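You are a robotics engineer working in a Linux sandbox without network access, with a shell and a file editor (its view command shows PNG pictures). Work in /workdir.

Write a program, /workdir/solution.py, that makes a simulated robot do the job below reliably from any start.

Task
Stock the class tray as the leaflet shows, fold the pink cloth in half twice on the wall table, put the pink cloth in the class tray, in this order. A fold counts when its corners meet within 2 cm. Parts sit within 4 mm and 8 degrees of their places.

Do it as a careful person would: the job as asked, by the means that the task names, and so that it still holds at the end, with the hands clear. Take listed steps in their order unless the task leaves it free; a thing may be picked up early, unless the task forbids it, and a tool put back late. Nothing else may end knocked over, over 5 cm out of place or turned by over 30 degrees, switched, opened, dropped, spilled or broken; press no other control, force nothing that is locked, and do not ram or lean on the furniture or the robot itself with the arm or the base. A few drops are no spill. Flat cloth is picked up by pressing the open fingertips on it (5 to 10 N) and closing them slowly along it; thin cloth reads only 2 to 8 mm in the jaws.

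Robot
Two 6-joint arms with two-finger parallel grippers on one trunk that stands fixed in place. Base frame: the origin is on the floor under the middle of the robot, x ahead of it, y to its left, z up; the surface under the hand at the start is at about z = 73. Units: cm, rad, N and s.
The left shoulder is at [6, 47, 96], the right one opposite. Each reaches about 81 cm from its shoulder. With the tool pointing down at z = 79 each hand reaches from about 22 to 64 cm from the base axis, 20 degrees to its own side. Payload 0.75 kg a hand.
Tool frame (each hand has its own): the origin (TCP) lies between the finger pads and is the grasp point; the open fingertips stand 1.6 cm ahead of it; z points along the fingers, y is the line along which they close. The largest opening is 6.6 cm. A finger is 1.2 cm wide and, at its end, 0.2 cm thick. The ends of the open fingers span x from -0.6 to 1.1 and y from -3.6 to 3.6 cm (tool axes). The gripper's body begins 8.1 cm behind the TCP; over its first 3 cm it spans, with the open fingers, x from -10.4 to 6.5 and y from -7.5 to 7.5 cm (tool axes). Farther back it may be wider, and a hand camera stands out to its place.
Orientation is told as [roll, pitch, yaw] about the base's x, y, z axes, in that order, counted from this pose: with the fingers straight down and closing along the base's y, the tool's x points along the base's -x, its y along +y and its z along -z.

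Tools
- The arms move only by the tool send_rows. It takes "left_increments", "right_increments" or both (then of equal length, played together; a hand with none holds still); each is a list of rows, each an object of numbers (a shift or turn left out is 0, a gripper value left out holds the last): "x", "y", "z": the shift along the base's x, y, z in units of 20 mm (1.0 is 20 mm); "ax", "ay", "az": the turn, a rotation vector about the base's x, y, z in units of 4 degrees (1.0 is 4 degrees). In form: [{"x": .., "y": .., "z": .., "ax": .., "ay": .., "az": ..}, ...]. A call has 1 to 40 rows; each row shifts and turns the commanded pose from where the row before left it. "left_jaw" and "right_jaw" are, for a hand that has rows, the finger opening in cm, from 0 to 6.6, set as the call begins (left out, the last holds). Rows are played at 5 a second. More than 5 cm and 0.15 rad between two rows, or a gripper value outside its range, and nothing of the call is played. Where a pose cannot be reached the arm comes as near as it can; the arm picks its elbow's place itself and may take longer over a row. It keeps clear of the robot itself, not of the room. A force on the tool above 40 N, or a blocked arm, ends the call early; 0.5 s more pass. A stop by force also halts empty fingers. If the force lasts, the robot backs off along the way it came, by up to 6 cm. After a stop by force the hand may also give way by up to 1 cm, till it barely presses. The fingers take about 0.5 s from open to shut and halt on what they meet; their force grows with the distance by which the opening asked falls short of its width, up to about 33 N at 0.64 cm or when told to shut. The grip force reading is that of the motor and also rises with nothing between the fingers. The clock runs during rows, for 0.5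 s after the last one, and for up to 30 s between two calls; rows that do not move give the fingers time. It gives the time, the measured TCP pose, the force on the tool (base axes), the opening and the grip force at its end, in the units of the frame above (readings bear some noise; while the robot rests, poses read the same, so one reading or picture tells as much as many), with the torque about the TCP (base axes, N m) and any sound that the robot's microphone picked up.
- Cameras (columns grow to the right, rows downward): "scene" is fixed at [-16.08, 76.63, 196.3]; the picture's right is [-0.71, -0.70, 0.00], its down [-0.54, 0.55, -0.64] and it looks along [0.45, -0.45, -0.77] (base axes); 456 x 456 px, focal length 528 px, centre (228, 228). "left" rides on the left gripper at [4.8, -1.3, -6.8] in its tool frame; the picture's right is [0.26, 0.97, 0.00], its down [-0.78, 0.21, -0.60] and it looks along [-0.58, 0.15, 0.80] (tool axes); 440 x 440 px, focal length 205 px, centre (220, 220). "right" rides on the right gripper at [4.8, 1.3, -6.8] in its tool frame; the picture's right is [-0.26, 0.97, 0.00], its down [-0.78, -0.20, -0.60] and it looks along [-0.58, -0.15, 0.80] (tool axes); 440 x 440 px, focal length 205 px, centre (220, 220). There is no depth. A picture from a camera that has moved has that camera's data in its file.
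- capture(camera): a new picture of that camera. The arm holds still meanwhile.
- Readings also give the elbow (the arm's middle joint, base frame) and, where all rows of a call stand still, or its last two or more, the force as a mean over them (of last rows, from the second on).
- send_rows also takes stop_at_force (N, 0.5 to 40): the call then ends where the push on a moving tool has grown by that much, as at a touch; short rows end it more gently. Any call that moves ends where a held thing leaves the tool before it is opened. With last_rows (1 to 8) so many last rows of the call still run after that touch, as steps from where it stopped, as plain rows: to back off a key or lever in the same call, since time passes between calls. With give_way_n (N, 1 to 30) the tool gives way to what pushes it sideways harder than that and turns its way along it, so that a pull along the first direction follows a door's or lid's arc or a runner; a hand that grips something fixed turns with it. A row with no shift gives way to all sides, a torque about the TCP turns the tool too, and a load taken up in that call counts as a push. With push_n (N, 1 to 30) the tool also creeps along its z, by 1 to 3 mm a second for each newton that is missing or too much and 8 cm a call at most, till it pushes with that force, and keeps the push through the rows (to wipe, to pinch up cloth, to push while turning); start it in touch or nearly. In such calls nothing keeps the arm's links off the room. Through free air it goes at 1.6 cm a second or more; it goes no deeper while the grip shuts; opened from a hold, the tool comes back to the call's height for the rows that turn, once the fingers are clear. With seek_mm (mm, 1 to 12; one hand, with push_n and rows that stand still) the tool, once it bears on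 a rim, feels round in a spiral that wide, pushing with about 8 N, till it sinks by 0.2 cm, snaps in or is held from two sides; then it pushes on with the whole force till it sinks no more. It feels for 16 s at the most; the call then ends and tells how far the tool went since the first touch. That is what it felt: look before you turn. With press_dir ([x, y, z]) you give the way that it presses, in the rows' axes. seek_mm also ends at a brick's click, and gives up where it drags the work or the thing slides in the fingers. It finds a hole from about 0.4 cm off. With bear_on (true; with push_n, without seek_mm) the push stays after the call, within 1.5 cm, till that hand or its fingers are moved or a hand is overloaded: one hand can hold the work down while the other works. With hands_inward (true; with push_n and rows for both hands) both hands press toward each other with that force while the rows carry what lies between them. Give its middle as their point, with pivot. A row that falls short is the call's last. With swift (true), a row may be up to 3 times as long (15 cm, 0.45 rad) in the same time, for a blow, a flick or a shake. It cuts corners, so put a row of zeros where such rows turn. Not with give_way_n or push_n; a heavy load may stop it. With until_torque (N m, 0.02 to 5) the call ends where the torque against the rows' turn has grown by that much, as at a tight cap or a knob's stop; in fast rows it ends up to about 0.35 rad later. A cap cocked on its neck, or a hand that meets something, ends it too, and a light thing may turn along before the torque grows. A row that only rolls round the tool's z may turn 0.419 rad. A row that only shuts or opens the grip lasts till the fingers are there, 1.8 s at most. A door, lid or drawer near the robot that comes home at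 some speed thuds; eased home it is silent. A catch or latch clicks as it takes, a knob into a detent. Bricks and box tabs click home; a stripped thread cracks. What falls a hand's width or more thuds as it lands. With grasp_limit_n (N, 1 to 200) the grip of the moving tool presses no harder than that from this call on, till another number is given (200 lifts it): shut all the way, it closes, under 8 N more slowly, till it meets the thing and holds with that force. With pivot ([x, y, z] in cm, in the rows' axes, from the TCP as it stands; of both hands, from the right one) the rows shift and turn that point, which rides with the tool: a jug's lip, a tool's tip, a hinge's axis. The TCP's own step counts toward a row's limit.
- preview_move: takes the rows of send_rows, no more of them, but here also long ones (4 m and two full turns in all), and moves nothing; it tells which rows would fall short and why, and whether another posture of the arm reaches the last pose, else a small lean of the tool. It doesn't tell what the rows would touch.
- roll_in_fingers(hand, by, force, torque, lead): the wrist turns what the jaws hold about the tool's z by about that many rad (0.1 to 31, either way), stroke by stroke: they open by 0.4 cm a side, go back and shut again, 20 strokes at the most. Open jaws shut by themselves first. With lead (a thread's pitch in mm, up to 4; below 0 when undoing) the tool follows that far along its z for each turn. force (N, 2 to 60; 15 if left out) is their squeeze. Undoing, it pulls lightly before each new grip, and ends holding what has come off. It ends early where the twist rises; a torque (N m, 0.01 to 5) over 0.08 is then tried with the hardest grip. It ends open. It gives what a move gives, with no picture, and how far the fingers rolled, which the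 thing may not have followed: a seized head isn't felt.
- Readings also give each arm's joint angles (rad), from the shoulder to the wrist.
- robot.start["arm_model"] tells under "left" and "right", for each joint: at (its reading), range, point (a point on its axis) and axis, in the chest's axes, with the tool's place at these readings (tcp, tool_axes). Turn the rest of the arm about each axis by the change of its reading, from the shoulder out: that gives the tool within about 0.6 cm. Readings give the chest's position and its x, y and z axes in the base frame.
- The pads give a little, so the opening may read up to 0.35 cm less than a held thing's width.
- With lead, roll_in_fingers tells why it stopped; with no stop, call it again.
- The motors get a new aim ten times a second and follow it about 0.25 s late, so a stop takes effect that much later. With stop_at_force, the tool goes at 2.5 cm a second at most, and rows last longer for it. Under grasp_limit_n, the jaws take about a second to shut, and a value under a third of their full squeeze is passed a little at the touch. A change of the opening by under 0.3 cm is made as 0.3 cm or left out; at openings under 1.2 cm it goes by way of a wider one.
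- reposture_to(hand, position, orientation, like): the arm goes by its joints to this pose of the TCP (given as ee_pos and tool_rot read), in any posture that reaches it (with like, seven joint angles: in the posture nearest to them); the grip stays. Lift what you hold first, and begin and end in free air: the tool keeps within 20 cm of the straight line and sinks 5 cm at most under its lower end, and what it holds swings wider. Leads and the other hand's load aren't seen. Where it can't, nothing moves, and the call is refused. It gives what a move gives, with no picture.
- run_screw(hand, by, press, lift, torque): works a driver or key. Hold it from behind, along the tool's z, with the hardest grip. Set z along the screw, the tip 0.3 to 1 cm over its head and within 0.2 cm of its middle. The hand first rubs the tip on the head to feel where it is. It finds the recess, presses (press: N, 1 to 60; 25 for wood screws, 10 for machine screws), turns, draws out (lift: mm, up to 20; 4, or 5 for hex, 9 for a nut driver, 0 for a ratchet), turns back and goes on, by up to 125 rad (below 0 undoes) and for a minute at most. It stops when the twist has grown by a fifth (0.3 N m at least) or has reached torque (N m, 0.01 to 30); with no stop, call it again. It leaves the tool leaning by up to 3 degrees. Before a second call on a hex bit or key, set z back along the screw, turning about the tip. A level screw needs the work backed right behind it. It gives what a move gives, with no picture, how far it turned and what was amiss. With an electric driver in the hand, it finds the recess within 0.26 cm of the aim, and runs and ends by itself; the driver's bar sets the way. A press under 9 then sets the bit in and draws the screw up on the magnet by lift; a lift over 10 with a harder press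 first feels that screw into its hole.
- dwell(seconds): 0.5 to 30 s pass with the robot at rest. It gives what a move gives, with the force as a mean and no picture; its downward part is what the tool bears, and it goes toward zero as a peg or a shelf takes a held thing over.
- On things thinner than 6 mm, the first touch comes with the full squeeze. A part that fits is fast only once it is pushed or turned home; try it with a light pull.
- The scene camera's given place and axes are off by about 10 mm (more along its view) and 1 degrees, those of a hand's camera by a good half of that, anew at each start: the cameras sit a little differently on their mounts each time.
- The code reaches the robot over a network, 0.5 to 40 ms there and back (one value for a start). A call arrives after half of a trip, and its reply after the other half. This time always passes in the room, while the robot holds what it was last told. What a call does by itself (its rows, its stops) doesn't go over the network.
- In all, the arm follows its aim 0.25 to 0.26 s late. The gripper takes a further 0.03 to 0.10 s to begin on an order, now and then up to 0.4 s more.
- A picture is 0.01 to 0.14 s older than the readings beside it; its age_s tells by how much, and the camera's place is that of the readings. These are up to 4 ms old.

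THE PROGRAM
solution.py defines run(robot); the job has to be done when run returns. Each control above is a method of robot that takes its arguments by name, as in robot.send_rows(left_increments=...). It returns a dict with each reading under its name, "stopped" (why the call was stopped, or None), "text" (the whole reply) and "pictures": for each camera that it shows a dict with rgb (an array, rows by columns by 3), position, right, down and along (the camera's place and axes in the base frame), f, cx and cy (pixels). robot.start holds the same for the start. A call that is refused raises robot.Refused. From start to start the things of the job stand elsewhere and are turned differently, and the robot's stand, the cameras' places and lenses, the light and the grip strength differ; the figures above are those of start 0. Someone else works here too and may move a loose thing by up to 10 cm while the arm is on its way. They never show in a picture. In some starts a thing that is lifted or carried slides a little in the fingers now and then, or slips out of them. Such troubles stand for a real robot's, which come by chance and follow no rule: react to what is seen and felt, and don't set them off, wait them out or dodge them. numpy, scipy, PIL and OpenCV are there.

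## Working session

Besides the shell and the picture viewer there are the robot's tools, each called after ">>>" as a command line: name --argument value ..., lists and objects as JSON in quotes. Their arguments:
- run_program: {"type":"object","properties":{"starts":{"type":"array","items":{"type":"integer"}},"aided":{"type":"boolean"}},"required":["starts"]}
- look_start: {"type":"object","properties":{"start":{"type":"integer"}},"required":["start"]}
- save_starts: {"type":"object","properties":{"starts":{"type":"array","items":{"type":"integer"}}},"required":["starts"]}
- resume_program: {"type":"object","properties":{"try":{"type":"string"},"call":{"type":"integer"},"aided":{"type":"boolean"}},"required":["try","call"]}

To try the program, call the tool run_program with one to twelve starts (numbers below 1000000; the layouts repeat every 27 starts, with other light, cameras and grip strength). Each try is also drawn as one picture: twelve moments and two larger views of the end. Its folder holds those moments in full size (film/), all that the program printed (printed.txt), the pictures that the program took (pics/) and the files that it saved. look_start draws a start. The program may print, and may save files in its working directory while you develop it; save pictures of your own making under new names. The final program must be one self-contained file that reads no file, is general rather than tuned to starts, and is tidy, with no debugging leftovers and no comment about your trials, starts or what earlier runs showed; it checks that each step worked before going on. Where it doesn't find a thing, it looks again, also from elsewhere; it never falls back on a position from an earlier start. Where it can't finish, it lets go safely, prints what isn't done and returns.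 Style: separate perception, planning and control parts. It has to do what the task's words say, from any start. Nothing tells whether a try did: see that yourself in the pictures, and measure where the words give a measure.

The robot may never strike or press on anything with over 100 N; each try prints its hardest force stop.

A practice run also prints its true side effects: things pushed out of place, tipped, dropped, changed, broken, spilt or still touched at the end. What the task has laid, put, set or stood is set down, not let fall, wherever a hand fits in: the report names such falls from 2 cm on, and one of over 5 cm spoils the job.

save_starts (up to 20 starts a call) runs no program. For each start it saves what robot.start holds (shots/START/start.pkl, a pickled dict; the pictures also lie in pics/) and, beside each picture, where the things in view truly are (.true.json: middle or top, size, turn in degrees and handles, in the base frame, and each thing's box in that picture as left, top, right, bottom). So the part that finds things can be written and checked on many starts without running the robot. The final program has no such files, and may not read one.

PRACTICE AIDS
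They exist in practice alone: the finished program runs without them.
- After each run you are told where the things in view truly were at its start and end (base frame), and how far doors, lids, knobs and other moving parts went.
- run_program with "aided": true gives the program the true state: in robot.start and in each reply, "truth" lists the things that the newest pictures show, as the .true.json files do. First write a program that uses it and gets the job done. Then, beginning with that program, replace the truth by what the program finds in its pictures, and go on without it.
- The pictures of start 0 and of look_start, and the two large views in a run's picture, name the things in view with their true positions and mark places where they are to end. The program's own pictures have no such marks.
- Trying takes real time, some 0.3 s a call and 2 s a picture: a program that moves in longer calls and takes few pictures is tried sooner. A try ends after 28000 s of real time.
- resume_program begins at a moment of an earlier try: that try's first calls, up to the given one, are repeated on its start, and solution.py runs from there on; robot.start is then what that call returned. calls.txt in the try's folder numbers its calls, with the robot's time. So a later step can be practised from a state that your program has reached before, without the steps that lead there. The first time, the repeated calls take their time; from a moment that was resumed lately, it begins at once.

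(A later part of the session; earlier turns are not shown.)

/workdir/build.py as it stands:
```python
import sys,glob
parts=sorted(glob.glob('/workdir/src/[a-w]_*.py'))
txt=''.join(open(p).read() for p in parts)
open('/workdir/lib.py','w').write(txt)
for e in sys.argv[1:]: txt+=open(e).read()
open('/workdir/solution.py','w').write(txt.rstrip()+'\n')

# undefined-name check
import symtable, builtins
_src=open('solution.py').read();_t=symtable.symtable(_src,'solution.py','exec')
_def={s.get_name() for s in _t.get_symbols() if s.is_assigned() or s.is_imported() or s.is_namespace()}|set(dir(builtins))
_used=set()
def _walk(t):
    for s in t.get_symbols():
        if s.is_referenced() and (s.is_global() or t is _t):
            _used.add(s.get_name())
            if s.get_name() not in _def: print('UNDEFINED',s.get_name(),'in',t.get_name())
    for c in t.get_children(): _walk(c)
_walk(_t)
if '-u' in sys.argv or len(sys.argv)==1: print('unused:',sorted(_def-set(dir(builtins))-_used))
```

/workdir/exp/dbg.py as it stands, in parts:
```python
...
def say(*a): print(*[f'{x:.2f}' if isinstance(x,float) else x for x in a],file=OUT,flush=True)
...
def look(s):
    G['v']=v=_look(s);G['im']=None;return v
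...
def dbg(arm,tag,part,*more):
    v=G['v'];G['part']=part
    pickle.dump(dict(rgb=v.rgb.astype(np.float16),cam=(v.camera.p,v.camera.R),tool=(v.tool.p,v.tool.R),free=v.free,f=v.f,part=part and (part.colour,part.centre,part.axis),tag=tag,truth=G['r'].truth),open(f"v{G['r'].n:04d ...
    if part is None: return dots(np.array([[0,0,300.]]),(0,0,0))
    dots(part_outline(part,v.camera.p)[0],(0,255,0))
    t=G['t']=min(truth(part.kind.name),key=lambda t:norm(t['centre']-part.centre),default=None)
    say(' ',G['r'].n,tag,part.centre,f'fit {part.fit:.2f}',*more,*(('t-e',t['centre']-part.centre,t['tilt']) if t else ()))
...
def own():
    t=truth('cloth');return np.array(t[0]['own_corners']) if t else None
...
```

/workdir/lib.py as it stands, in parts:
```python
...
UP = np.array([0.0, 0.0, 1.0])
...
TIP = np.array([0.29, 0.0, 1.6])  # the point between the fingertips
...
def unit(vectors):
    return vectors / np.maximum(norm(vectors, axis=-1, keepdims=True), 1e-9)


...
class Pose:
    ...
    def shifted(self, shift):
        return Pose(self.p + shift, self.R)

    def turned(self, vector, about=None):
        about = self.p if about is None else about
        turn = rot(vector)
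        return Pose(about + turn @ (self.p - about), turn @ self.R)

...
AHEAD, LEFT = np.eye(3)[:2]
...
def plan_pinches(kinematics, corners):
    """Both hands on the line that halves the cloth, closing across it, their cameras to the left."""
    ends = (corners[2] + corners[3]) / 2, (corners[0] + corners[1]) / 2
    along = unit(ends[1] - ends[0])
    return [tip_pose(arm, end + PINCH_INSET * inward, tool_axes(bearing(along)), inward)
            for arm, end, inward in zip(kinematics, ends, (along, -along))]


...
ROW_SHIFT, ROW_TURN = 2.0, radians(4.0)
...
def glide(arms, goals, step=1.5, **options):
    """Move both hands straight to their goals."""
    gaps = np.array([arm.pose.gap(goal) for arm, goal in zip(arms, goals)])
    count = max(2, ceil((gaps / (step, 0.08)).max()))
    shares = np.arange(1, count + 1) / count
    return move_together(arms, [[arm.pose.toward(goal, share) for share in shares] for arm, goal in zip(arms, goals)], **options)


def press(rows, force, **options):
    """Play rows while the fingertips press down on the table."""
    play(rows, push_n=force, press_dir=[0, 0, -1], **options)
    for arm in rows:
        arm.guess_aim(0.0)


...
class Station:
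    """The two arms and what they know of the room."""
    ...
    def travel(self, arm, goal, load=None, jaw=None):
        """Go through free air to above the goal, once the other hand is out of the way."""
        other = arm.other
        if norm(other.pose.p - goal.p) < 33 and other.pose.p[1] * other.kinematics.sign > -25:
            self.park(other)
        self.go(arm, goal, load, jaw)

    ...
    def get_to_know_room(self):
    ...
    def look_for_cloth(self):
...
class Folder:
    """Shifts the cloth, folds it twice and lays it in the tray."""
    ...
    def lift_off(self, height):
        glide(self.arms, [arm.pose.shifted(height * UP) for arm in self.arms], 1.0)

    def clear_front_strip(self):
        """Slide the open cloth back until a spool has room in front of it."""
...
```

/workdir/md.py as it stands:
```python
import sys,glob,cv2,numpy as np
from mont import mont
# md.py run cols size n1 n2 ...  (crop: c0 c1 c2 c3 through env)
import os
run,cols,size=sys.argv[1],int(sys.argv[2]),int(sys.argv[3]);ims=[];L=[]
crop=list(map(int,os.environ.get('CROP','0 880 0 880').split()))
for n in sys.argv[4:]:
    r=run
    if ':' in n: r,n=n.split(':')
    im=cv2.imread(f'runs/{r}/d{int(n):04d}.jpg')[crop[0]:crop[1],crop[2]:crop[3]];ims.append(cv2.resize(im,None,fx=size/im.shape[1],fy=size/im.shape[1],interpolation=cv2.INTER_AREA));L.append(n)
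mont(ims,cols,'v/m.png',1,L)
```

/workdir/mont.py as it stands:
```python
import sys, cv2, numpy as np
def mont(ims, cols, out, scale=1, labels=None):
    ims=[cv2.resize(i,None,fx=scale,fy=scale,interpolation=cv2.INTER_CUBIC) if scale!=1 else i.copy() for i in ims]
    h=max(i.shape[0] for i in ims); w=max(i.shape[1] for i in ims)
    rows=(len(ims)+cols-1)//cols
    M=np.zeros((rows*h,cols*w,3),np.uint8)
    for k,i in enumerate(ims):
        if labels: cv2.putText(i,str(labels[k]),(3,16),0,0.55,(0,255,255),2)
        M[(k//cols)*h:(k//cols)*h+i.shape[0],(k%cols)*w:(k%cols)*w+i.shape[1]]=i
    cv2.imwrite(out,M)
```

```bash
cd /workdir && python t32.py 058; cat runs/058_start276/out.txt | cut -c1-330
```

```text
270 w0.24,0.24 strip L(0.0 -0.6) R(0.0 0.3 0.1) 
    side (-6.3 -1.7 10.8)(-6.5 -2.3 10.8) hang(-6.3 -2.3 11.0) pred(-6.3 -2.1 10.5) lyErr(0.1 -0.1) grip (-5.9 -1.4 11.1)(-6.5 -2.2 10.9)
    done (0.8 0.3)(0.7 0.1)(0.0 -0.5) S1.2 sw0.32 shut (0.8 -0.8)(0.5 0.0)(0.0 -0.5) S1.3  packet (0.5 -0.6)(-0.2 0.3)(-0.1 -0.5) S1.2
271 w0.24,0.31 strip L(0.3 -0.9) R(-0.6 -0.4 0.1) 
    side (-6.8 -0.8 10.7)(-6.5 -0.2 13.5) hang(-6.3 -0.2 13.4) pred(-6.3 -2.1 9.8) lyErr(0.5 0.2) grip (-5.8 -0.3 10.9)(-6.3 0.2 13.6)
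    done (2.6 -1.0)(0.5 1.9)(0.5 -0.9) S3.6 sw0.24 shut (2.6 -0.9)(0.6 2.0)(0.4 -0.8) S3.5  packet (2.7 -0.5)(0.3 1.9)(0.6 -0.9) S3.4
272 w0.36,0.25 !LOST AIM right [ 0.23 -4.89  2.99 -0.2 strip L(0.0 -1.2) R(-1.5 -0.1 0.6) 
    side (-8.4 -1.6 11.6)(-9.4 -1.1 15.0) hang(-6.2 -0.8 14.2) pred(-6.2 -2.0 10.3) lyErr(0.2 0.9) grip (-5.4 -0.1 12.7)(-6.0 -3.1 14.3)
    done (2.6 1.5)(-0.2 2.9)(0.0 -1.2) S4.1 !<run_path>.Trouble: the second fold di
273 w0.23,0.27 strip L(2.1 -1.2) R(0.1 -0.4 0.1) 
    side (-7.6 -3.2 9.7)(-7.1 -1.2 11.0) hang(-6.2 -1.4 10.6) pred(-6.2 -2.2 10.2) lyErr(1.9 -0.2) grip (-5.7 -2.6 9.7)(-5.8 -0.4 11.2)
    done (2.4 -1.5)(2.4 0.6)(2.1 -1.1) S2.9 sw0.84 shut (2.4 -1.6)(2.4 0.5)(2.1 -1.2) S2.9  packet (2.7 -1.7)(2.7 0.3)(2.1 -1.4) S3.2
274 w0.23,0.21 strip L(0.2 -0.6) R(-0.2 0.0 0.1) 
    side (-9.0 -2.1 10.4)(-10.7 -2.9 11.1) hang(-6.4 -3.5 9.0) pred(-6.4 -2.3 9.8) lyErr(0.1 0.1) grip (-6.4 -3.0 10.4)(-6.5 -7.7 10.0)
    done (0.1 1.4)(-1.1 -2.8)(0.3 -0.7) S4.4 sw0.34 shut (0.6 0.8)(-1.2 -3.0)(0.3 -0.6) S4.2  packet (0.4 0.3)(-2.1 -3.3)(0.3 -1.0) S4.5
275 !LOST AIM left [ 4.71  7.44 -6.31 -5.71 !LOST AIM right [   5.87   13.99  -15.6 !LOST AIM left [ 3.42  7.8  -5.33 -6.82 !LOST AIM right [   5.33   14.87  -15.4 !LOST AIM left [ 4.81  7.38 -6.81 -5.07 !LOST AIM right [   6.08   14.45  -16.0 !LOST AIM left [ 3.19  6.89 -5.1  -5.63 !LOST AIM right [   5.13   13.9   -14.9 !LOST AIM left [ 5.09  7.11 -5.75 -6.81 !LOST AIM right [   5.61   13.29  -14.7 !LOST AIM left [ 3.62  7.58 -5.19 -7.26 !LOST AIM right [   5.2    14.2   -14.7 !LOST AIM left [ 0.27 -4.9   0.07  2.21 !LOST AIM right [-0.11 -6.66  1.97 -2.7 w0.22,0.25 strip L(0.4 -0.4) R(0.3 0.3 0.0) 
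    side (-9.3 -2.7 10.6)(-10.4 -3.7 11.0) hang(-6.3 -4.2 9.1) pred(-6.3 -1.4 10.8) lyErr(0.7 0.1) grip (-6.9 -1.5 11.2)(-6.5 -6.7 10.7)
    !LOST AIM right [  -0.24   15.88  -14.8 done (1.3 2.8)(0.0 3.9)(0.6 -0.2) S4.1 !LOST AIM right [  2.83  30.04 -35.54   !LOST AIM right [  2.48  35.41 -47.33   !LOST AIM right [  2.2   37.43 -52.53   !LOST AIM right [  1.98  37.41 -53.12   !LOST AIM right [  1.81  37.6  -53.29   sw0.00 shut (1.3 2.8)(0.0 3.9)(0.6 -0.2) S4.1 !LOST AIM right [  1.89  28.96 -41.21   !LOST AIM right [  1.59  33.29 -50.97   !LOST AIM right [  1.29  36.84 -58.56   !LOST AIM right [  1.08  36.69 -58.63   !LOST AIM right [  0.95  36.73 -58.56   sw0.00 shut (1.3 2.8)(0.0 3.9)(0.6 -0.2) S4.1 !LOST AIM right [  2.04  29.34 -42.07   !LOST AIM right [  1.75  34.08 -52.64   !LOST AIM right [  1.44  36.99 -58.83   !LOST AIM right [  1.21  36.86 -58.98   !LOST AIM right [  1.03  36.94 -58.99   sw0.00 shut (1.3 2.8)(0.0 3.9)(0.6 -0.2) S4.1 !LOST AIM right [ 0.59 -4.1  -0.57  0.0  packet (1.3 2.8)(0.0 3.9)(0.6 -0.2) S4.1 !<run_path>.Trouble: the folded cloth i
276 w0.26,0.3 strip L(-0.1 0.4) R(3.3 1.4 0.0) 
    side (-8.8 -2.5 10.0)(-11.6 -3.6 7.8) hang(-6.3 -4.5 7.6) pred(-6.3 -2.2 10.0) lyErr(-0.2 0.8) grip (-6.1 -3.2 9.9)(-6.2 -9.6 7.7)
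    done (-2.4 4.1)(-0.7 3.4)(-0.1 0.5) S5.3 sw0.37 shut (-2.2 3.7)(-0.5 2.7)(-0.1 0.5) S4.9  packet (-1.8 3.3)(-0.2 4.1)(-0.2 0.3) S4.2
277 w0.27,0.23 strip L(0.3 -0.8) R(-1.3 0.0 0.1) 
    side (-8.4 -1.5 11.3)(-12.0 -5.3 13.3) hang(-6.1 -2.3 10.7) pred(-6.1 -2.0 10.6) lyErr(0.7 -0.3) grip (-5.5 1.1 12.1)(-6.6 -6.5 12.2)
    done (0.3 2.6)(-2.5 -2.1)(0.3 -0.8) S5.5 sw0.23 shut (0.5 2.4)(-2.7 -2.0)(0.3 -0.8) S5.5  packet (2.8 2.8)(-0.1 4.9)(0.2 -0.7) S5.7
278 w0.24,0.27 strip L(0.4 -0.7) R(-0.1 0.2 0.1) 
    side (-7.9 -1.6 10.2)(-9.1 -3.2 9.8) hang(-6.4 -2.4 9.9) pred(-6.4 -2.2 9.8) lyErr(0.5 0.0) grip (-5.8 -1.5 10.4)(-6.2 -2.6 10.1)
    done (0.4 0.7)(0.1 0.0)(0.4 -0.7) S1.4 sw0.22 shut (0.6 0.0)(0.2 -0.3)(0.4 -0.6) S0.7  packet (0.4 -0.4)(-0.3 -0.1)(0.2 -0.6) S0.8
279 w0.24,0.17 strip L(0.1 0.7) R(4.3 1.8 0.0) 
    side (-7.7 -0.8 10.9)(-11.6 -1.1 9.0) hang(-6.2 -1.7 10.4) pred(-6.2 -2.0 10.5) lyErr(0.3 0.4) grip (-6.5 -0.9 10.9)(-6.6 -6.5 7.8)
    done (0.0 1.0)(-2.9 -0.9)(0.2 0.8) S3.5 sw0.17 shut (0.1 0.6)(-2.8 -1.1)(0.2 0.8) S3.6  packet (-0.1 -0.3)(-2.3 -0.9)(0.0 1.0) S3.0
280 w0.26,0.24 strip L(0.4 -0.5) R(0.2 0.3 0.0) 
    side (-7.0 -1.6 10.7)(-7.7 -2.7 10.4) hang(-6.2 -2.2 10.8) pred(-6.2 -2.1 10.2) lyErr(0.6 0.1) grip (-5.5 -1.5 10.7)(-6.1 -2.2 10.5)
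    done (0.7 0.3)(0.5 0.0)(0.5 -0.4) S1.3 sw0.94 shut (0.6 -0.9)(0.3 -0.3)(0.5 -0.4) S1.8  packet (0.8 -1.3)(-0.3 0.5)(0.3 -0.4) S2.1
281 w0.24,0.24 strip L(0.1 -0.8) R(-0.9 0.2 0.1) 
    side (-7.8 -1.1 11.5)(-11.0 -4.7 12.5) hang(-6.3 -1.3 11.0) pred(-6.3 -1.9 10.5) lyErr(0.1 0.4) grip (-5.1 0.5 12.3)(-6.3 -5.6 11.8)
    done (-0.3 1.8)(-1.4 -1.4)(0.2 -0.7) S3.4 sw0.86 shut (-0.4 1.7)(-1.4 -1.4)(0.2 -0.7) S3.3  packet (0.1 1.6)(-1.6 -0.7)(0.0 -0.6) S2.9
  cloth [ 31.23 -15.11  58.93 -14.8   59.23  17.79  31.22  18.28] 31.8 18.0 73.1 | 31.7 -15.2 73.1 | 59.4 -14.6 73.1 | 59.6 17.5 73.1 spread 43.0
room 56 [ 26.6 -50.   73. ] 0.83 11 [ 0.99  0.05 -0.17 -2.48  1.64  1.29] [-0.23  0.17 -0.45  1.26  1.54  0.05]
strip [29.01 -2.   73.  ] 4.62 31.8 18.0 73.1 | 31.7 -15.2 73.1 | 59.4 -14.6 73.1 | 59.6 17.5 73.1 spread 43.0
  pressed [(array([ 0.28, -0.41,  0.46]), 8.4), (array([0.33, 0.44, 0.31]), 8.1)] (array([2.18, 0.6 , 0.  ]), array([ 2.17, -0.6 ,  0.  ]))
  slid [(array([ 2.3 , -0.25,  0.42]), 8.1), (array([2.35, 0.26, 0.28]), 7.9)]
  cloth [ 33.42 -15.2   61.02 -14.69  61.4   17.71  33.55  18.96] 34.2 18.7 73.1 | 34.0 -15.3 73.1 | 61.7 -14.5 73.1 | 61.8 17.4 73.1 spread 43.1
strip [30.13 -2.   73.  ] 6.87 34.2 18.7 73.1 | 34.0 -15.3 73.1 | 61.7 -14.5 73.1 | 61.8 17.4 73.1 spread 43.1
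  cloth [ 33.43 -15.19  61.02 -14.67  61.33  17.67  33.5   18.96] 34.2 18.7 73.1 | 34.0 -15.3 73.1 | 61.7 -14.5 73.1 | 61.8 17.4 73.1 spread 43.1
  grab [(array([ 0.5 , -0.65,  0.2 ]), 0.26, 0), (array([0.63, 0.44, 0.09]), 0.3, 0)]
  lifted [0.26, 0.18]
  led [(array([ 0.15, -0.09,  0.14]), 0.26), (array([0.12, 0.03, 0.14]), 0.18)]
  led [(array([ 0.11, -0.17, -0.04]), 0.26), (array([ 0.23, -0.06, -0.  ]), 0.18)]
  led [(array([-0.27,  0.2 ,  0.03]), 0.26), (array([-0.2 , -0.15, -0.09]), 0.18)]
  107 strip [46.1  13.18 33.41 12.43] T 46.5 12.5 73.1 | 45.7 -21.5 73.1 | 49.0 -20.1 73.1 | 46.4 12.9 73.1 spread 34.4
  109 strip [46.05 13.14 33.46 12.39] T 46.5 12.5 73.1 | 45.7 -21.5 73.1 | 49.0 -20.1 73.1 | 46.4 12.9 73.1 spread 34.4
  114 side 0.4 -0.7 0.1 | -8.8 -2.5 10.0 | -11.6 -3.6 7.8 | 0.3 -0.2 0.1 spread 14.6 lying [0.15 0.14 0.12] hanging [-6.26 -4.5   7.62] pred [-6.26 -2.2   9.96]
  116 hang 0.3 -0.9 0.1 | -8.9 -2.6 10.1 | -11.7 -3.7 8.0 | 0.2 -0.4 0.1 spread 14.7 L [-6.33 -1.34 11.53] 6.59 R [-7.09 -9.06 19.02]
  119 grip 0.3 -0.9 0.1 | -6.1 -3.2 9.9 | -6.2 -9.6 7.7 | 0.2 -0.4 0.1 spread 13.5 L [-6.32 -7.44  9.17] 0.22 R [-7.07 -9.05 19.08]
  led [(array([-0.21, -0.08, -0.2 ]), 0.22), (array([0.09, 0.06, 0.3 ]), 0.18)]
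  121 led 0.2 -0.2 0.1 | -1.3 -6.1 15.0 | -1.6 -11.5 10.5 | -0.0 0.3 0.1 spread 16.3 L [ -2.22 -10.08  12.8 ] 0.22 R [-11.66  -9.92  13.3 ]
  led [(array([-0.1 , -0.04,  0.01]), 0.22), (array([ 0.07, -0.05, -0.  ]), 0.18)]
  123 led 0.2 -0.2 0.1 | -1.9 1.6 4.2 | -2.1 -3.4 0.1 | -0.0 0.3 0.1 spread 6.5 L [-2.61 -2.14  1.71] 0.22 R [-12.17  -2.15   2.4 ]
  129 right off 0.5 -0.2 0.1 | -1.7 1.6 4.2 | -1.8 -3.3 0.1 | 0.4 0.3 0.1 spread 6.4 L [-2.3  -2.16  1.78] 0.22 R [-15.76 -13.98  11.45]
  133 done 0.5 -0.2 0.1 | -1.9 3.9 2.5 | -0.2 3.2 0.1 | 0.4 0.3 0.1 spread 5.3 L [-2.21  1.49 10.53] 1.52 R [-15.67 -13.89  11.48]
  136 packet [34.56  0.03 48.45 -0.62 48.21 15.93 32.84 15.8 ] T 46.7 13.1 73.1 | 44.3 17.2 75.5 | 46.0 16.5 73.1 | 46.6 13.6 73.1 spread 5.3
  138 packet [34.57 -0.24 48.49 -0.6  48.22 18.04 32.95 15.64] T 46.7 13.1 73.1 | 44.3 17.2 75.5 | 46.0 16.5 73.1 | 46.6 13.6 73.1 spread 5.3
packet size [0.76 0.81]
DONE fold 138
  low [0.07 0.   0.19] [-9.1 -8.1  6.7]
  under [ 0.4  -0.46  0.2 ] [ -8.3 -13.2   9.5]
  143 under [34.57 -0.24 48.49 -0.6  48.22 18.04 32.95 15.64] T 46.7 13.3 73.1 | 44.3 17.3 75.4 | 46.0 16.5 73.1 | 46.5 13.8 73.1 spread 5.2
  spine 0.37
  149 shut [34.57 -0.24 48.49 -0.6  48.22 18.04 32.95 15.64] T 46.5 14.0 73.1 | 44.3 17.7 75.5 | 46.0 16.7 73.1 | 46.4 14.5 73.1 spread 4.9
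  152 in tray [34.57 -0.24 48.49 -0.6  48.22 18.04 32.95 15.64] T 62.8 -27.2 73.6 | 61.0 -24.0 74.0 | 62.6 -23.2 74.7 | 62.6 -27.0 73.6 spread 4.2
  158 packet [ 53.16 -42.77  66.83 -40.44  63.19 -21.86  48.17 -25.23] T 62.8 -27.3 73.6 | 61.0 -24.0 74.0 | 62.6 -23.2 74.7 | 62.6 -27.0 73.6 spread 4.2
  160 packet [ 53.12 -42.87  66.7  -40.45  63.43 -21.99  48.13 -25.28] T 62.8 -27.3 73.6 | 61.0 -24.0 74.0 | 62.6 -23.2 74.7 | 62.6 -27.0 73.6 spread 4.2
stowed [  1.36   7.86 -12.4    6.91 -11.12 -11.8    4.44 -10.16]
DONE stow 160
end 162 236.60 430.38 5.46
```

```bash
cd /workdir && cp -r src src_bak_058 && cat > exp/p1.py <<'EOF'
def level_rows(arm,bias):
    closing=arm.pose.R[:,1]; s=np.sign(closing[0])
    turn=unit(np.cross(UP,closing))*np.clip(2*(closing[2]+s*radians(bias)),-0.03,0.03)/ROW_TURN
    return [{"ax":turn[0],"ay":turn[1]},{},{}]
def asym(arms):
    c=own();out=[]
    for a,(n,f) in zip(arms,((0,3),(1,2))):
        u=unit(c[f]-c[n]);h=a.pose(TIP)
        out.append(f"m{(c[f]+c[n]-2*h)@u:+.1f} d{norm(c[f]-c[n]):.1f} t{-degrees(a.pose.R[2,1]*np.sign(a.pose.R[0,1])):+.1f} w{a.width:.2f} z{h[2]-73:.2f} F{a.force[2]:.0f}")
    return ' || '.join(out)
def go(robot):
    no=int(os.getcwd().split('start')[-1])
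    st=Station(robot);st.get_to_know_room();G['room']=r=st.room
    F=Folder(st)
    if no%27!=5: F.clear_front_strip()
    st.look_for_cloth();A=F.arms
    first=True
    for force,bias in [(10,0),(6,0),(6,1.2),(6,-1.2),(10,1.2),(10,-1.2),(10,2.4),(10,-2.4)]:
        c=own()[[1,2,3,0]]
        poses=plan_pinches(F.kinematics,r.cloth if first else c)
        poses=[p.turned(unit(np.cross(UP,p.R[:,1]))*np.sign(p.R[0,1])*radians(bias),p(TIP)) for p in poses]
        if first:
            for arm,pose in zip(A,poses): st.travel(arm,pose.shifted(-7*arm.kinematics.sign*LEFT),jaw=6.6)
        first=False
        glide(A,[p.shifted(3*UP) for p in poses],2.5);glide(A,[p.shifted(0.4*UP) for p in poses],1.0)
        press({a:[{}]*4 for a in A},force)
        for _ in range(2): press({a:level_rows(a,bias) for a in A},force)
        A[0].look();say('F',force,'b',bias,'pre ',asym(A))
        press({a:[{}]*12 for a in A},force,jaw=0.0,grasp_limit_n=6 if force<8 else 7.5)
        A[0].look();dbg(None,'L',None);A[1].look();dbg(None,'R',None);say('        ',robot.n,'post',asym(A))
        press({a:[{}]*6 for a in A},force,jaw=6.6)
        F.lift_off(3);A[0].look()
EOF
python build.py exp/dbg.py exp/p1.py
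```

```text
(no output)
```

>>> run_program --starts '[276,279,273,277,270,272]' --aided true

```text
start 276: the program ran to its end; ended at 244 s after 184 calls; force stops 0; side effects: none; picture: runs/059_start276/film.png
truly, at the start (base frame, cm): class tray middle [54.1, -35.1, 76.4], turned 96.0 degrees; ribbon spool middle [31.1, 22.8, 74.2], turned 25.0 degrees; ribbon spool middle [40.9, 46.0, 74.2], turned -35.0 degrees; ribbon spool middle [30.4, 37.5, 74.3], turned -5.0 degrees; ribbon spool middle [69.5, 35.1, 73.9], turned -56.0 degrees; ribbon spool middle [54.4, 47.5, 73.9], turned -151.0 degrees; stamen tube middle [44.8, 29.5, 77.0], turned 24.0 degrees; stamen tube middle [66.1, 31.8, 73.8], turned 87.0 degrees; stamen tube middle [53.5, 26.3, 77.0], turned -6.0 degrees; stamen tube middle [44.4, 35.8, 77.0], turned -97.0 degrees; tint pot middle [32.3, 30.1, 75.7], turned -103.0 degrees; tint pot middle [68.1, 42.4, 75.1], turned -100.0 degrees; pink cloth middle [45.7, 1.5, 73.1], its own corners [[31.8, 18.0, 73.1], [31.7, -15.2, 73.1], [59.4, -14.6, 73.1], [59.6, 17.5, 73.1]], 98% lying open; wall table top [51.0, 0.0, 73.0], turned -90.0 degrees; class tray top [59.8, -34.5, 73.5], turned 96.0 degrees; parts board middle [47.2, 34.5, 74.1], turned -90.0 degrees
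truly, at the end (base frame, cm): class tray middle [54.1, -35.1, 76.4], turned 96.0 degrees; ribbon spool middle [40.9, 46.0, 74.2], turned -35.0 degrees; ribbon spool middle [30.4, 37.5, 74.3], turned -5.0 degrees; ribbon spool middle [69.5, 35.1, 73.9], turned -56.0 degrees; ribbon spool middle [54.4, 47.5, 73.9], turned -151.0 degrees; stamen tube middle [44.8, 29.5, 77.0], turned 24.0 degrees; stamen tube middle [66.1, 31.8, 73.8], turned 87.0 degrees; stamen tube middle [53.5, 26.3, 77.0], turned -6.0 degrees; stamen tube middle [44.4, 35.8, 77.0], turned -97.0 degrees; tint pot middle [32.3, 30.1, 75.7], turned -103.0 degrees; tint pot middle [68.1, 42.4, 75.1], turned -100.0 degrees; pink cloth middle [49.9, 1.7, 73.3], its own corners [[41.4, 19.5, 73.1], [37.2, -14.0, 73.1], [60.1, -15.3, 73.1], [61.3, 17.8, 73.1]], 82% lying open; wall table top [51.0, 0.0, 73.0], turned -90.0 degrees; class tray top [59.8, -34.5, 73.5], turned 96.0 degrees; parts board middle [47.2, 34.5, 74.1], turned -90.0 degrees; leaflet middle [68.1, 1.4, 87.7], turned -88.0 degrees

start 279: the program ran to its end; ended at 250 s after 184 calls; force stops 0; side effects: none; picture: runs/059_start279/film.png
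truly, at the start (base frame, cm): class tray middle [55.5, -29.2, 76.4], turned -89.0 degrees; ribbon spool middle [43.2, 26.3, 73.9], turned 86.0 degrees; ribbon spool middle [48.1, 45.2, 74.5], turned -62.0 degrees; ribbon spool middle [38.8, 32.4, 74.5], turned 3.0 degrees; ribbon spool middle [58.2, 37.9, 74.5], turned -66.0 degrees; ribbon spool middle [57.0, 47.8, 74.5], turned -164.0 degrees; stamen tube middle [77.0, 37.8, 76.4], turned -12.0 degrees; stamen tube middle [65.8, 31.2, 77.0], turned 8.0 degrees; stamen tube middle [37.0, 51.1, 76.4], turned 142.0 degrees; stamen tube middle [72.3, 34.2, 76.4], turned 17.0 degrees; tint pot middle [61.3, 30.8, 75.7], turned -177.0 degrees; tint pot middle [70.4, 52.3, 75.1], turned -5.0 degrees; pink cloth middle [46.6, 1.2, 73.1], its own corners [[32.8, 17.8, 73.1], [32.5, -15.4, 73.1], [60.2, -15.0, 73.1], [60.6, 17.1, 73.1]], 99% lying open; class tray top [49.8, -29.3, 73.5], turned -89.0 degrees
truly, at the end (base frame, cm): class tray middle [55.5, -29.2, 76.4], turned -89.0 degrees; ribbon spool middle [43.2, 26.3, 73.9], turned 86.0 degrees; ribbon spool middle [48.1, 45.2, 74.5], turned -62.0 degrees; ribbon spool middle [38.8, 32.4, 74.5], turned 3.0 degrees; ribbon spool middle [58.2, 37.9, 74.5], turned -66.0 degrees; ribbon spool middle [57.0, 47.8, 74.5], turned -164.0 degrees; stamen tube middle [77.0, 37.8, 76.4], turned -12.0 degrees; stamen tube middle [65.8, 31.2, 77.0], turned 8.0 degrees; stamen tube middle [37.0, 51.1, 76.4], turned 142.0 degrees; tint pot middle [61.3, 30.8, 75.7], turned -177.0 degrees; tint pot middle [70.4, 52.3, 75.1], turned -5.0 degrees; pink cloth middle [55.8, 0.0, 73.4], its own corners [[45.0, 17.0, 73.1], [45.4, -16.7, 73.1], [65.8, -17.0, 73.1], [67.3, 15.9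, 73.1]], 80% lying open; wall table top [56.1, 5.0, 73.0], turned -90.0 degrees; class tray top [49.8, -29.3, 73.5], turned -89.0 degrees; leaflet middle [73.2, 7.2, 87.7], turned -89.0 degrees; parts board middle [52.2, 39.5, 74.1], turned -90.0 degrees

start 273: the program ran to its end; ended at 248 s after 184 calls; force stops 0; side effects: none; picture: runs/059_start273/film.png
truly, at the start (base frame, cm): class tray middle [51.9, -31.5, 76.4], turned -90.0 degrees; ribbon spool middle [51.1, 30.3, 74.5], turned -39.0 degrees; ribbon spool middle [44.3, 42.1, 74.5], turned 59.0 degrees; ribbon spool middle [42.8, 28.4, 74.3], turned -56.0 degrees; ribbon spool middle [66.1, 29.9, 73.9], turned 19.0 degrees; ribbon spool middle [69.2, 39.4, 73.9], turned 43.0 degrees; stamen tube middle [31.8, 31.0, 77.0], turned -46.0 degrees; stamen tube middle [36.4, 29.8, 77.0], turned 139.0 degrees; stamen tube middle [48.8, 51.8, 76.4], turned -14.0 degrees; stamen tube middle [69.7, 50.5, 76.4], turned -81.0 degrees; tint pot middle [33.9, 52.8, 75.1], turned 10.0 degrees; tint pot middle [42.2, 52.1, 75.1], turned -87.0 degrees; pink cloth middle [45.5, 3.9, 73.1], its own corners [[30.0, 19.0, 73.1], [33.2, -14.0, 73.1], [60.7, -10.8, 73.1], [57.8, 21.2, 73.1]], 99% lying open; wall table top [51.0, 5.0, 73.0], turned -90.0 degrees; class tray top [46.1, -31.5, 73.5], turned -90.0 degrees; parts board middle [46.7, 38.9, 74.1], turned -90.0 degrees
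truly, at the end (base frame, cm): class tray middle [51.9, -31.5, 76.4], turned -90.0 degrees; ribbon spool middle [51.1, 30.3, 74.5], turned -39.0 degrees; ribbon spool middle [44.3, 42.1, 74.5], turned 59.0 degrees; ribbon spool middle [42.8, 28.4, 74.3], turned -56.0 degrees; ribbon spool middle [66.1, 29.9, 73.9], turned 19.0 degrees; ribbon spool middle [69.2, 39.4, 73.9], turned 43.0 degrees; stamen tube middle [31.8, 31.0, 77.0], turned -46.0 degrees; stamen tube middle [36.4, 29.8, 77.0], turned 139.0 degrees; stamen tube middle [48.8, 51.8, 76.4], turned -14.0 degrees; stamen tube middle [69.7, 50.5, 76.4], turned -81.0 degrees; tint pot middle [33.9, 52.8, 75.1], turned 10.0 degrees; tint pot middle [42.2, 52.1, 75.1], turned -87.0 degrees; pink cloth middle [50.9, 6.3, 73.4], its own corners [[40.7, 23.4, 73.1], [40.7, -10.3, 73.1], [59.9, -10.6, 73.1], [61.1, 22.0, 73.1]], 75% lying open; wall table top [51.0, 5.0, 73.0], turned -90.0 degrees; class tray top [46.1, -31.5, 73.5], turned -90.0 degrees; leaflet middle [67.1, 4.1, 87.7], turned -91.0 degrees

start 277: the program ran to its end; ended at 244 s after 184 calls; force stops 0; side effects: none; picture: runs/059_start277/film.png
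truly, at the start (base frame, cm): class tray middle [54.5, -26.6, 76.4], turned -91.0 degrees; ribbon spool middle [42.5, 40.8, 74.5], turned -165.0 degrees; ribbon spool middle [68.8, 44.6, 73.9], turned -164.0 degrees; ribbon spool middle [32.8, 49.5, 74.5], turned 48.0 degrees; ribbon spool middle [31.1, 57.0, 73.9], turned -33.0 degrees; ribbon spool middle [52.8, 47.0, 74.5], turned -5.0 degrees; stamen tube middle [53.0, 30.0, 76.4], turned -48.0 degrees; stamen tube middle [38.2, 56.5, 76.4], turned -63.0 degrees; stamen tube middle [51.9, 41.3, 77.0], turned -133.0 degrees; stamen tube middle [69.1, 54.2, 76.4], turned -60.0 degrees; tint pot middle [43.8, 56.1, 75.1], turned -10.0 degrees; tint pot middle [46.5, 31.4, 74.3], turned 5.0 degrees; pink cloth middle [42.4, 10.4, 73.1], its own corners [[28.1, 26.6, 73.1], [28.8, -6.6, 73.1], [56.5, -5.4, 73.1], [56.0, 26.7, 73.1]], 98% lying open; wall table top [51.0, 10.0, 73.0], turned -90.0 degrees; class tray top [48.8, -26.5, 73.5], turned -91.0 degrees; parts board middle [47.2, 44.5, 74.1], turned -90.0 degrees
truly, at the end (base frame, cm): class tray middle [54.5, -26.6, 76.4], turned -91.0 degrees; ribbon spool middle [42.5, 40.8, 74.5], turned -165.0 degrees; ribbon spool middle [68.8, 44.6, 73.9], turned -164.0 degrees; ribbon spool middle [32.8, 49.5, 74.5], turned 48.0 degrees; ribbon spool middle [31.1, 57.0, 73.9], turned -33.0 degrees; ribbon spool middle [52.8, 47.0, 74.5], turned -5.0 degrees; stamen tube middle [53.0, 30.0, 76.4], turned -48.0 degrees; stamen tube middle [38.2, 56.5, 76.4], turned -63.0 degrees; stamen tube middle [51.9, 41.3, 77.0], turned -133.0 degrees; stamen tube middle [69.1, 54.2, 76.4], turned -60.0 degrees; tint pot middle [43.8, 56.1, 75.1], turned -10.0 degrees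; tint pot middle [46.5, 31.4, 74.3], turned 5.0 degrees; pink cloth middle [49.4, 10.9, 73.3], its own corners [[39.6, 28.3, 73.1], [38.1, -4.9, 73.1], [58.4, -6.5, 73.1], [61.1, 26.3, 73.1]], 79% lying open; wall table top [51.0, 10.0, 73.0], turned -90.0 degrees; class tray top [48.8, -26.5, 73.5], turned -91.0 degrees; parts board middle [47.2, 44.5, 74.1], turned -90.0 degrees

start 270: the program ran to its end; ended at 243 s after 184 calls; force stops 0; side effects: none; picture: runs/059_start270/film.png
truly, at the start (base frame, cm): class tray middle [53.4, -29.7, 76.4], turned -93.0 degrees; ribbon spool middle [43.7, 37.9, 74.5], turned 152.0 degrees; ribbon spool middle [48.1, 51.0, 74.2], turned -62.0 degrees; ribbon spool middle [45.3, 25.8, 73.9], turned 90.0 degrees; ribbon spool middle [36.4, 48.5, 74.4], turned -161.0 degrees; ribbon spool middle [73.2, 49.2, 73.9], turned -35.0 degrees; stamen tube middle [35.3, 34.2, 76.4], turned -33.0 degrees; stamen tube middle [38.0, 26.5, 73.9], turned 175.0 degrees; stamen tube middle [51.9, 33.8, 77.0], turned -110.0 degrees; stamen tube middle [72.5, 34.0, 76.4], turned -66.0 degrees; tint pot middle [57.7, 36.3, 75.7], turned -70.0 degrees; tint pot middle [59.5, 43.9, 75.7], turned 123.0 degrees; pink cloth middle [49.1, 2.8, 73.1], its own corners [[35.4, 19.5, 73.1], [34.9, -13.7, 73.1], [62.6, -13.5, 73.1], [63.2, 18.6, 73.1]], 98% lying open; wall table top [56.1, 5.0, 73.0], turned -90.0 degrees; class tray top [47.6, -29.5, 73.5], turned -93.0 degrees; parts board middle [52.2, 39.5, 74.1], turned -90.0 degrees
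truly, at the end (base frame, cm): class tray middle [53.4, -29.7, 76.4], turned -93.0 degrees; ribbon spool middle [43.7, 37.9, 74.5], turned 152.0 degrees; ribbon spool middle [48.1, 51.0, 74.2], turned -62.0 degrees; ribbon spool middle [45.3, 25.8, 73.9], turned 90.0 degrees; ribbon spool middle [36.4, 48.5, 74.4], turned -161.0 degrees; ribbon spool middle [73.2, 49.2, 73.9], turned -35.0 degrees; stamen tube middle [35.3, 34.2, 76.4], turned -33.0 degrees; stamen tube middle [38.0, 26.5, 73.9], turned 175.0 degrees; stamen tube middle [51.9, 33.8, 77.0], turned -110.0 degrees; stamen tube middle [72.5, 34.0, 76.4], turned -66.0 degrees; tint pot middle [57.7, 36.3, 75.7], turned -70.0 degrees; tint pot middle [59.5, 43.9, 75.7], turned 123.0 degrees; pink cloth middle [53.9, 2.6, 73.3], its own corners [[40.9, 18.6, 73.1], [44.1, -14.7, 73.1], [65.2, -13.7, 73.1], [65.2, 19.1, 73.1]], 84% lying open; wall table top [56.1, 5.0, 73.0], turned -90.0 degrees; class tray top [47.6, -29.5, 73.5], turned -93.0 degrees; leaflet middle [72.6, 7.3, 87.7], turned -88.0 degrees

start 272: the program ran to its end; ended at 248 s after 184 calls; force stops 0; side effects: none; picture: runs/059_start272/film.png
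truly, at the start (base frame, cm): class tray middle [57.0, -24.6, 76.4], turned -87.0 degrees; ribbon spool middle [52.1, 56.9, 73.9], turned 166.0 degrees; ribbon spool middle [74.0, 44.2, 73.9], turned -91.0 degrees; ribbon spool middle [38.1, 32.3, 73.9], turned -172.0 degrees; ribbon spool middle [50.8, 49.8, 74.5], turned 129.0 degrees; ribbon spool middle [72.7, 52.5, 73.9], turned -101.0 degrees; stamen tube middle [74.0, 36.9, 76.4], turned 88.0 degrees; stamen tube middle [34.1, 54.3, 76.4], turned -94.0 degrees; stamen tube middle [52.4, 30.9, 76.4], turned -92.0 degrees; stamen tube middle [66.8, 39.8, 77.0], turned 174.0 degrees; tint pot middle [63.2, 31.4, 75.1], turned 22.0 degrees; tint pot middle [40.2, 46.0, 75.7], turned -87.0 degrees; pink cloth middle [48.8, 8.4, 73.1], its own corners [[35.8, 25.7, 73.1], [33.9, -7.5, 73.1], [61.6, -8.4, 73.1], [63.6, 23.6, 73.1]], 100% lying open; wall table top [56.0, 10.0, 73.0], turned -90.0 degrees; class tray top [51.2, -24.9, 73.5], turned -87.0 degrees; parts board middle [52.2, 44.5, 74.1], turned -90.0 degrees
truly, at the end (base frame, cm): class tray middle [57.0, -24.6, 76.4], turned -87.0 degrees; ribbon spool middle [52.1, 56.9, 73.9], turned 166.0 degrees; ribbon spool middle [74.0, 44.2, 73.9], turned -91.0 degrees; ribbon spool middle [38.1, 32.3, 73.9], turned -172.0 degrees; ribbon spool middle [50.8, 49.8, 74.5], turned 129.0 degrees; ribbon spool middle [72.7, 52.5, 73.9], turned -101.0 degrees; stamen tube middle [74.0, 36.9, 76.4], turned 88.0 degrees; stamen tube middle [34.1, 54.3, 76.4], turned -94.0 degrees; stamen tube middle [52.4, 30.9, 76.4], turned -92.0 degrees; stamen tube middle [66.8, 39.8, 77.0], turned 174.0 degrees; tint pot middle [63.2, 31.4, 75.1], turned 22.0 degrees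; tint pot middle [40.2, 46.0, 75.7], turned -87.0 degrees; pink cloth middle [55.0, 8.5, 73.3], its own corners [[46.8, 26.5, 73.1], [42.3, -6.9, 73.1], [64.7, -8.8, 73.1], [66.5, 23.9, 73.1]], 80% lying open; wall table top [56.0, 10.0, 73.0], turned -90.0 degrees; class tray top [51.2, -24.9, 73.5], turned -87.0 degrees; leaflet middle [73.5, 11.5, 87.7], turned -90.0 degrees
```

```bash
cd /workdir && for k in 276 279 273 277 270 272; do echo $k; grep -E "^F|post" runs/059_start$k/out.txt | sed -E 's/ z[-0-9.]+//g' | paste - - | sed -E 's/ +/ /g' | awk '{print $2,$4,"L",$6,$7,$8,$10,"->",$19,$20,$21,$22, "| R",$12,$13,$14,$16,"->",$25,$26,$27,$28, $17}'; done
```

```text
276
10 0 L m+0.5 d27.0 t+0.3 F13 -> m+0.6 d21.3 t+0.0 w0.26 | R m+0.9 d27.5 t+0.2 F13 -> m+0.8 d21.4 t-0.3 w0.33 97
6 0 L m-0.5 d26.7 t+0.0 F10 -> m+0.7 d21.5 t+0.0 w0.22 | R m-0.1 d26.2 t+0.1 F9 -> m-0.3 d19.8 t+0.2 w0.55 109
6 1.20 L m+0.1 d26.3 t+1.5 F9 -> m-2.0 d24.4 t+1.7 w0.33 | R m-0.5 d25.8 t+1.4 F10 -> m-0.8 d19.8 t+0.8 w0.26 121
6 -1.20 L m-1.4 d25.6 t-1.5 F14 -> m+0.9 d21.7 t-1.8 w0.26 | R m-0.4 d26.2 t-1.1 F13 -> m+0.7 d21.5 t-1.3 w0.30 133
10 1.20 L m-1.0 d25.2 t+1.5 F13 -> m-1.6 d20.6 t+1.8 w1.04 | R m-1.2 d25.6 t+0.7 F14 -> m-0.7 d19.7 t+0.5 w0.26 145
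10 -1.20 L m-1.2 d22.8 t-1.3 F13 -> m+0.8 d18.1 t-0.9 w0.30 | R m-0.9 d25.1 t-1.0 F13 -> m+0.9 d21.4 t-1.4 w0.22 157
10 2.40 L m+0.0 d22.4 t+2.3 F13 -> m-1.1 d18.5 t+1.8 w1.15 | R m-0.9 d25.5 t+2.6 F14 -> m-0.8 d19.6 t+2.2 w0.26 169
10 -2.40 L m-1.0 d20.7 t-1.7 F12 -> m+1.1 d16.7 t-1.5 w1.07 | R m-1.1 d23.8 t-2.3 F14 -> m-0.5 d19.8 t-2.7 w0.26 181
279
10 0 L m-0.0 d27.1 t+0.0 F15 -> m+0.2 d21.4 t-0.4 w0.24 | R m+1.1 d27.4 t-0.0 F13 -> m+1.0 d21.4 t-0.3 w0.26 97
6 0 L m-0.3 d27.0 t+0.0 F10 -> m+0.1 d21.7 t-0.1 w0.26 | R m-0.7 d25.4 t-0.1 F9 -> m-0.4 d19.7 t-0.2 w0.24 109
6 1.20 L m-0.9 d26.6 t+1.9 F10 -> m-3.0 d24.6 t+1.8 w0.41 | R m-0.5 d25.1 t+1.3 F9 -> m-2.4 d17.8 t+1.0 w0.26 121
6 -1.20 L m-0.5 d26.1 t-1.2 F11 -> m+1.0 d21.6 t-1.6 w0.67 | R m-0.5 d23.2 t-1.3 F10 -> m+2.4 d20.6 t-1.3 w1.44 133
10 1.20 L m-0.0 d25.4 t+1.4 F13 -> m-1.5 d21.6 t+0.7 w1.25 | R m-0.8 d24.3 t+1.4 F12 -> m-2.5 d18.4 t+1.0 w0.43 145
10 -1.20 L m+0.0 d25.2 t-1.3 F11 -> m+1.6 d21.2 t-1.0 w1.13 | R m-0.1 d23.1 t-1.2 F13 -> m+0.4 d17.1 t-1.5 w1.32 157
10 2.40 L m-0.3 d25.4 t+2.4 F13 -> m-1.8 d21.4 t+2.5 w1.06 | R m-0.1 d22.6 t+2.4 F13 -> m-0.9 d19.9 t+2.3 w0.29 169
10 -2.40 L m-0.4 d22.9 t-2.4 F13 -> m+3.0 d19.2 t-2.0 w0.31 | R m-0.6 d22.2 t-2.1 F12 -> m+2.3 d16.9 t-2.3 w0.24 181
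273
10 0 L m+0.2 d26.8 t-0.1 F14 -> m+0.2 d21.4 t+0.1 w0.23 | R m+0.8 d27.4 t+0.0 F13 -> m+1.0 d21.4 t-0.1 w0.46 97
6 0 L m-0.4 d26.2 t+0.3 F10 -> m+0.7 d17.8 t+0.2 w0.27 | R m-0.7 d26.5 t+0.1 F9 -> m-0.2 d21.6 t-0.1 w0.99 109
6 1.20 L m+0.1 d23.0 t+1.2 F10 -> m-2.2 d19.4 t+1.4 w0.30 | R m-1.3 d26.2 t+1.1 F9 -> m-0.7 d19.6 t+1.0 w0.27 121
6 -1.20 L m+0.1 d23.6 t-1.1 F10 -> m+2.2 d20.8 t-1.2 w1.82 | R m-0.7 d22.6 t-1.2 F11 -> m+1.2 d19.5 t-1.4 w1.37 133
10 1.20 L m-1.7 d23.1 t+1.1 F13 -> m-1.3 d18.2 t+0.3 w1.03 | R m-1.2 d22.6 t+1.8 F13 -> m-2.5 d19.9 t+1.4 w1.22 145
10 -1.20 L m-1.2 d22.2 t-1.0 F13 -> m-0.3 d17.8 t-1.8 w1.18 | R m-1.2 d21.5 t-1.1 F12 -> m-0.7 d16.0 t-0.9 w0.95 157
10 2.40 L m-1.7 d21.1 t+3.0 F13 -> m-4.4 d17.2 t+2.9 w0.34 | R m-0.5 d21.2 t+2.4 F11 -> m-2.3 d18.6 t+2.1 w0.23 169
10 -2.40 L m-0.4 d20.7 t-3.0 F17 -> m+1.0 d16.1 t-3.7 w0.91 | R m-1.1 d20.8 t-2.4 F12 -> m+0.8 d16.5 t-2.7 w0.95 181
277
10 0 L m-2.0 d26.2 t+0.1 F14 -> m-1.6 d21.7 t-0.1 w0.27 | R m-1.2 d27.2 t-0.1 F13 -> m-2.7 d18.3 t-0.1 w0.27 97
6 0 L m-0.2 d26.1 t-0.2 F12 -> m+1.5 d22.1 t-0.4 w1.13 | R m-0.4 d23.0 t+0.4 F10 -> m+2.5 d20.7 t-0.0 w0.39 109
6 1.20 L m-0.2 d25.9 t+1.4 F10 -> m-1.0 d19.8 t+1.4 w0.27 | R m-0.7 d24.3 t+1.3 F9 -> m-1.1 d21.6 t+1.1 w0.55 121
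6 -1.20 L m-0.3 d24.6 t-1.2 F16 -> m+0.7 d20.3 t-1.4 w0.62 | R m-0.7 d23.3 t-1.0 F10 -> m+0.1 d18.2 t-1.1 w0.23 133
10 1.20 L m-0.4 d24.5 t+1.5 F13 -> m-1.2 d20.3 t+1.3 w0.78 | R m-1.0 d22.7 t+0.7 F10 -> m-2.5 d18.6 t+0.7 w0.43 145
10 -1.20 L m-0.7 d22.9 t-1.3 F17 -> m+1.8 d19.7 t-1.8 w1.29 | R m-0.2 d22.5 t-1.6 F15 -> m+1.0 d18.1 t-2.0 w0.55 157
10 2.40 L m-1.2 d23.7 t+2.1 F13 -> m-2.4 d19.5 t+1.6 w1.36 | R m-0.3 d21.9 t+1.7 F8 -> m-1.9 d17.4 t+1.8 w1.05 169
10 -2.40 L m-0.7 d22.0 t-2.0 F13 -> m+2.0 d18.0 t-2.5 w0.35 | R m-0.5 d20.6 t-2.4 F14 -> m+2.1 d18.1 t-2.7 w1.56 181
270
10 0 L m+0.0 d27.1 t+0.0 F13 -> m+0.4 d21.6 t-0.2 w0.38 | R m-0.6 d27.1 t-0.1 F12 -> m-1.6 d19.1 t-0.4 w0.38 97
6 0 L m+0.1 d26.9 t-0.1 F9 -> m+0.2 d21.0 t-0.2 w0.24 | R m-1.0 d24.7 t-0.2 F12 -> m-0.7 d19.7 t-0.2 w0.98 109
6 1.20 L m-1.1 d26.9 t+1.8 F10 -> m-3.3 d24.5 t+1.8 w0.63 | R m+0.1 d24.4 t+1.2 F10 -> m+0.0 d21.3 t+0.6 w0.28 121
6 -1.20 L m-0.4 d26.4 t-1.3 F14 -> m+0.4 d21.8 t-1.6 w0.28 | R m-0.2 d23.8 t-1.1 F9 -> m+2.3 d20.4 t-1.3 w1.26 133
10 1.20 L m-1.0 d26.0 t+1.3 F12 -> m-1.3 d20.1 t+0.4 w0.21 | R m-1.4 d23.7 t+1.1 F11 -> m-2.4 d19.6 t+1.6 w0.32 145
10 -1.20 L m-1.3 d25.7 t-1.1 F14 -> m-0.1 d21.2 t-1.3 w0.28 | R m-0.7 d21.9 t-1.1 F16 -> m+1.3 d16.9 t-1.4 w0.21 157
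10 2.40 L m-1.5 d25.5 t+2.5 F13 -> m-5.4 d22.5 t+2.5 w0.91 | R m-0.2 d22.6 t+2.0 F9 -> m-2.6 d18.4 t+1.8 w0.21 169
10 -2.40 L m-0.7 d24.8 t-1.9 F14 -> m+1.5 d21.6 t-2.1 w1.15 | R m-0.6 d20.9 t-1.9 F12 -> m+1.5 d16.8 t-2.0 w1.01 181
272
10 0 L m-0.2 d27.6 t-0.2 F16 -> m+0.0 d21.4 t-0.5 w0.25 | R m-1.0 d27.1 t+0.0 F13 -> m-0.2 d20.9 t-0.3 w0.25 97
6 0 L m-1.5 d26.5 t+0.2 F9 -> m-1.3 d20.1 t-0.2 w0.25 | R m-0.1 d26.1 t+0.1 F10 -> m-0.7 d19.2 t-0.3 w0.27 109
6 1.20 L m+0.2 d26.7 t+1.9 F10 -> m+0.1 d21.9 t+2.0 w0.25 | R m+0.3 d23.8 t+1.0 F10 -> m-0.4 d18.4 t+0.7 w0.25 121
6 -1.20 L m+0.0 d25.4 t-1.3 F13 -> m+1.7 d21.7 t-1.8 w0.94 | R m-0.7 d23.1 t-0.9 F9 -> m-0.6 d17.8 t-1.2 w0.27 133
10 1.20 L m-1.0 d25.0 t+1.3 F12 -> m-2.6 d19.2 t+0.7 w0.25 | R m-0.7 d22.4 t+0.7 F14 -> m-0.7 d16.8 t+0.9 w0.80 145
10 -1.20 L m-0.0 d23.2 t-1.2 F14 -> m+2.9 d19.0 t-1.4 w0.23 | R m-1.3 d22.0 t-1.1 F14 -> m+0.8 d17.8 t-1.3 w0.23 157
10 2.40 L m-1.4 d23.8 t+2.4 F12 -> m-3.0 d18.5 t+1.9 w0.29 | R m-0.1 d21.7 t+2.1 F10 -> m-1.9 d18.2 t+1.7 w1.11 169
10 -2.40 L m-1.0 d22.2 t-1.8 F11 -> m-0.4 d15.7 t-2.1 w0.27 | R m-0.9 d20.6 t-2.3 F14 -> m+1.8 d18.3 t-3.0 w0.29 181
```

```bash
cd /workdir && python md.py 059_start277 4 440 96 97 059_start270:96 059_start270:97 059_start279:96 059_start279:97 059_start272:96 059_start272:97
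```

```text
(no output)
```

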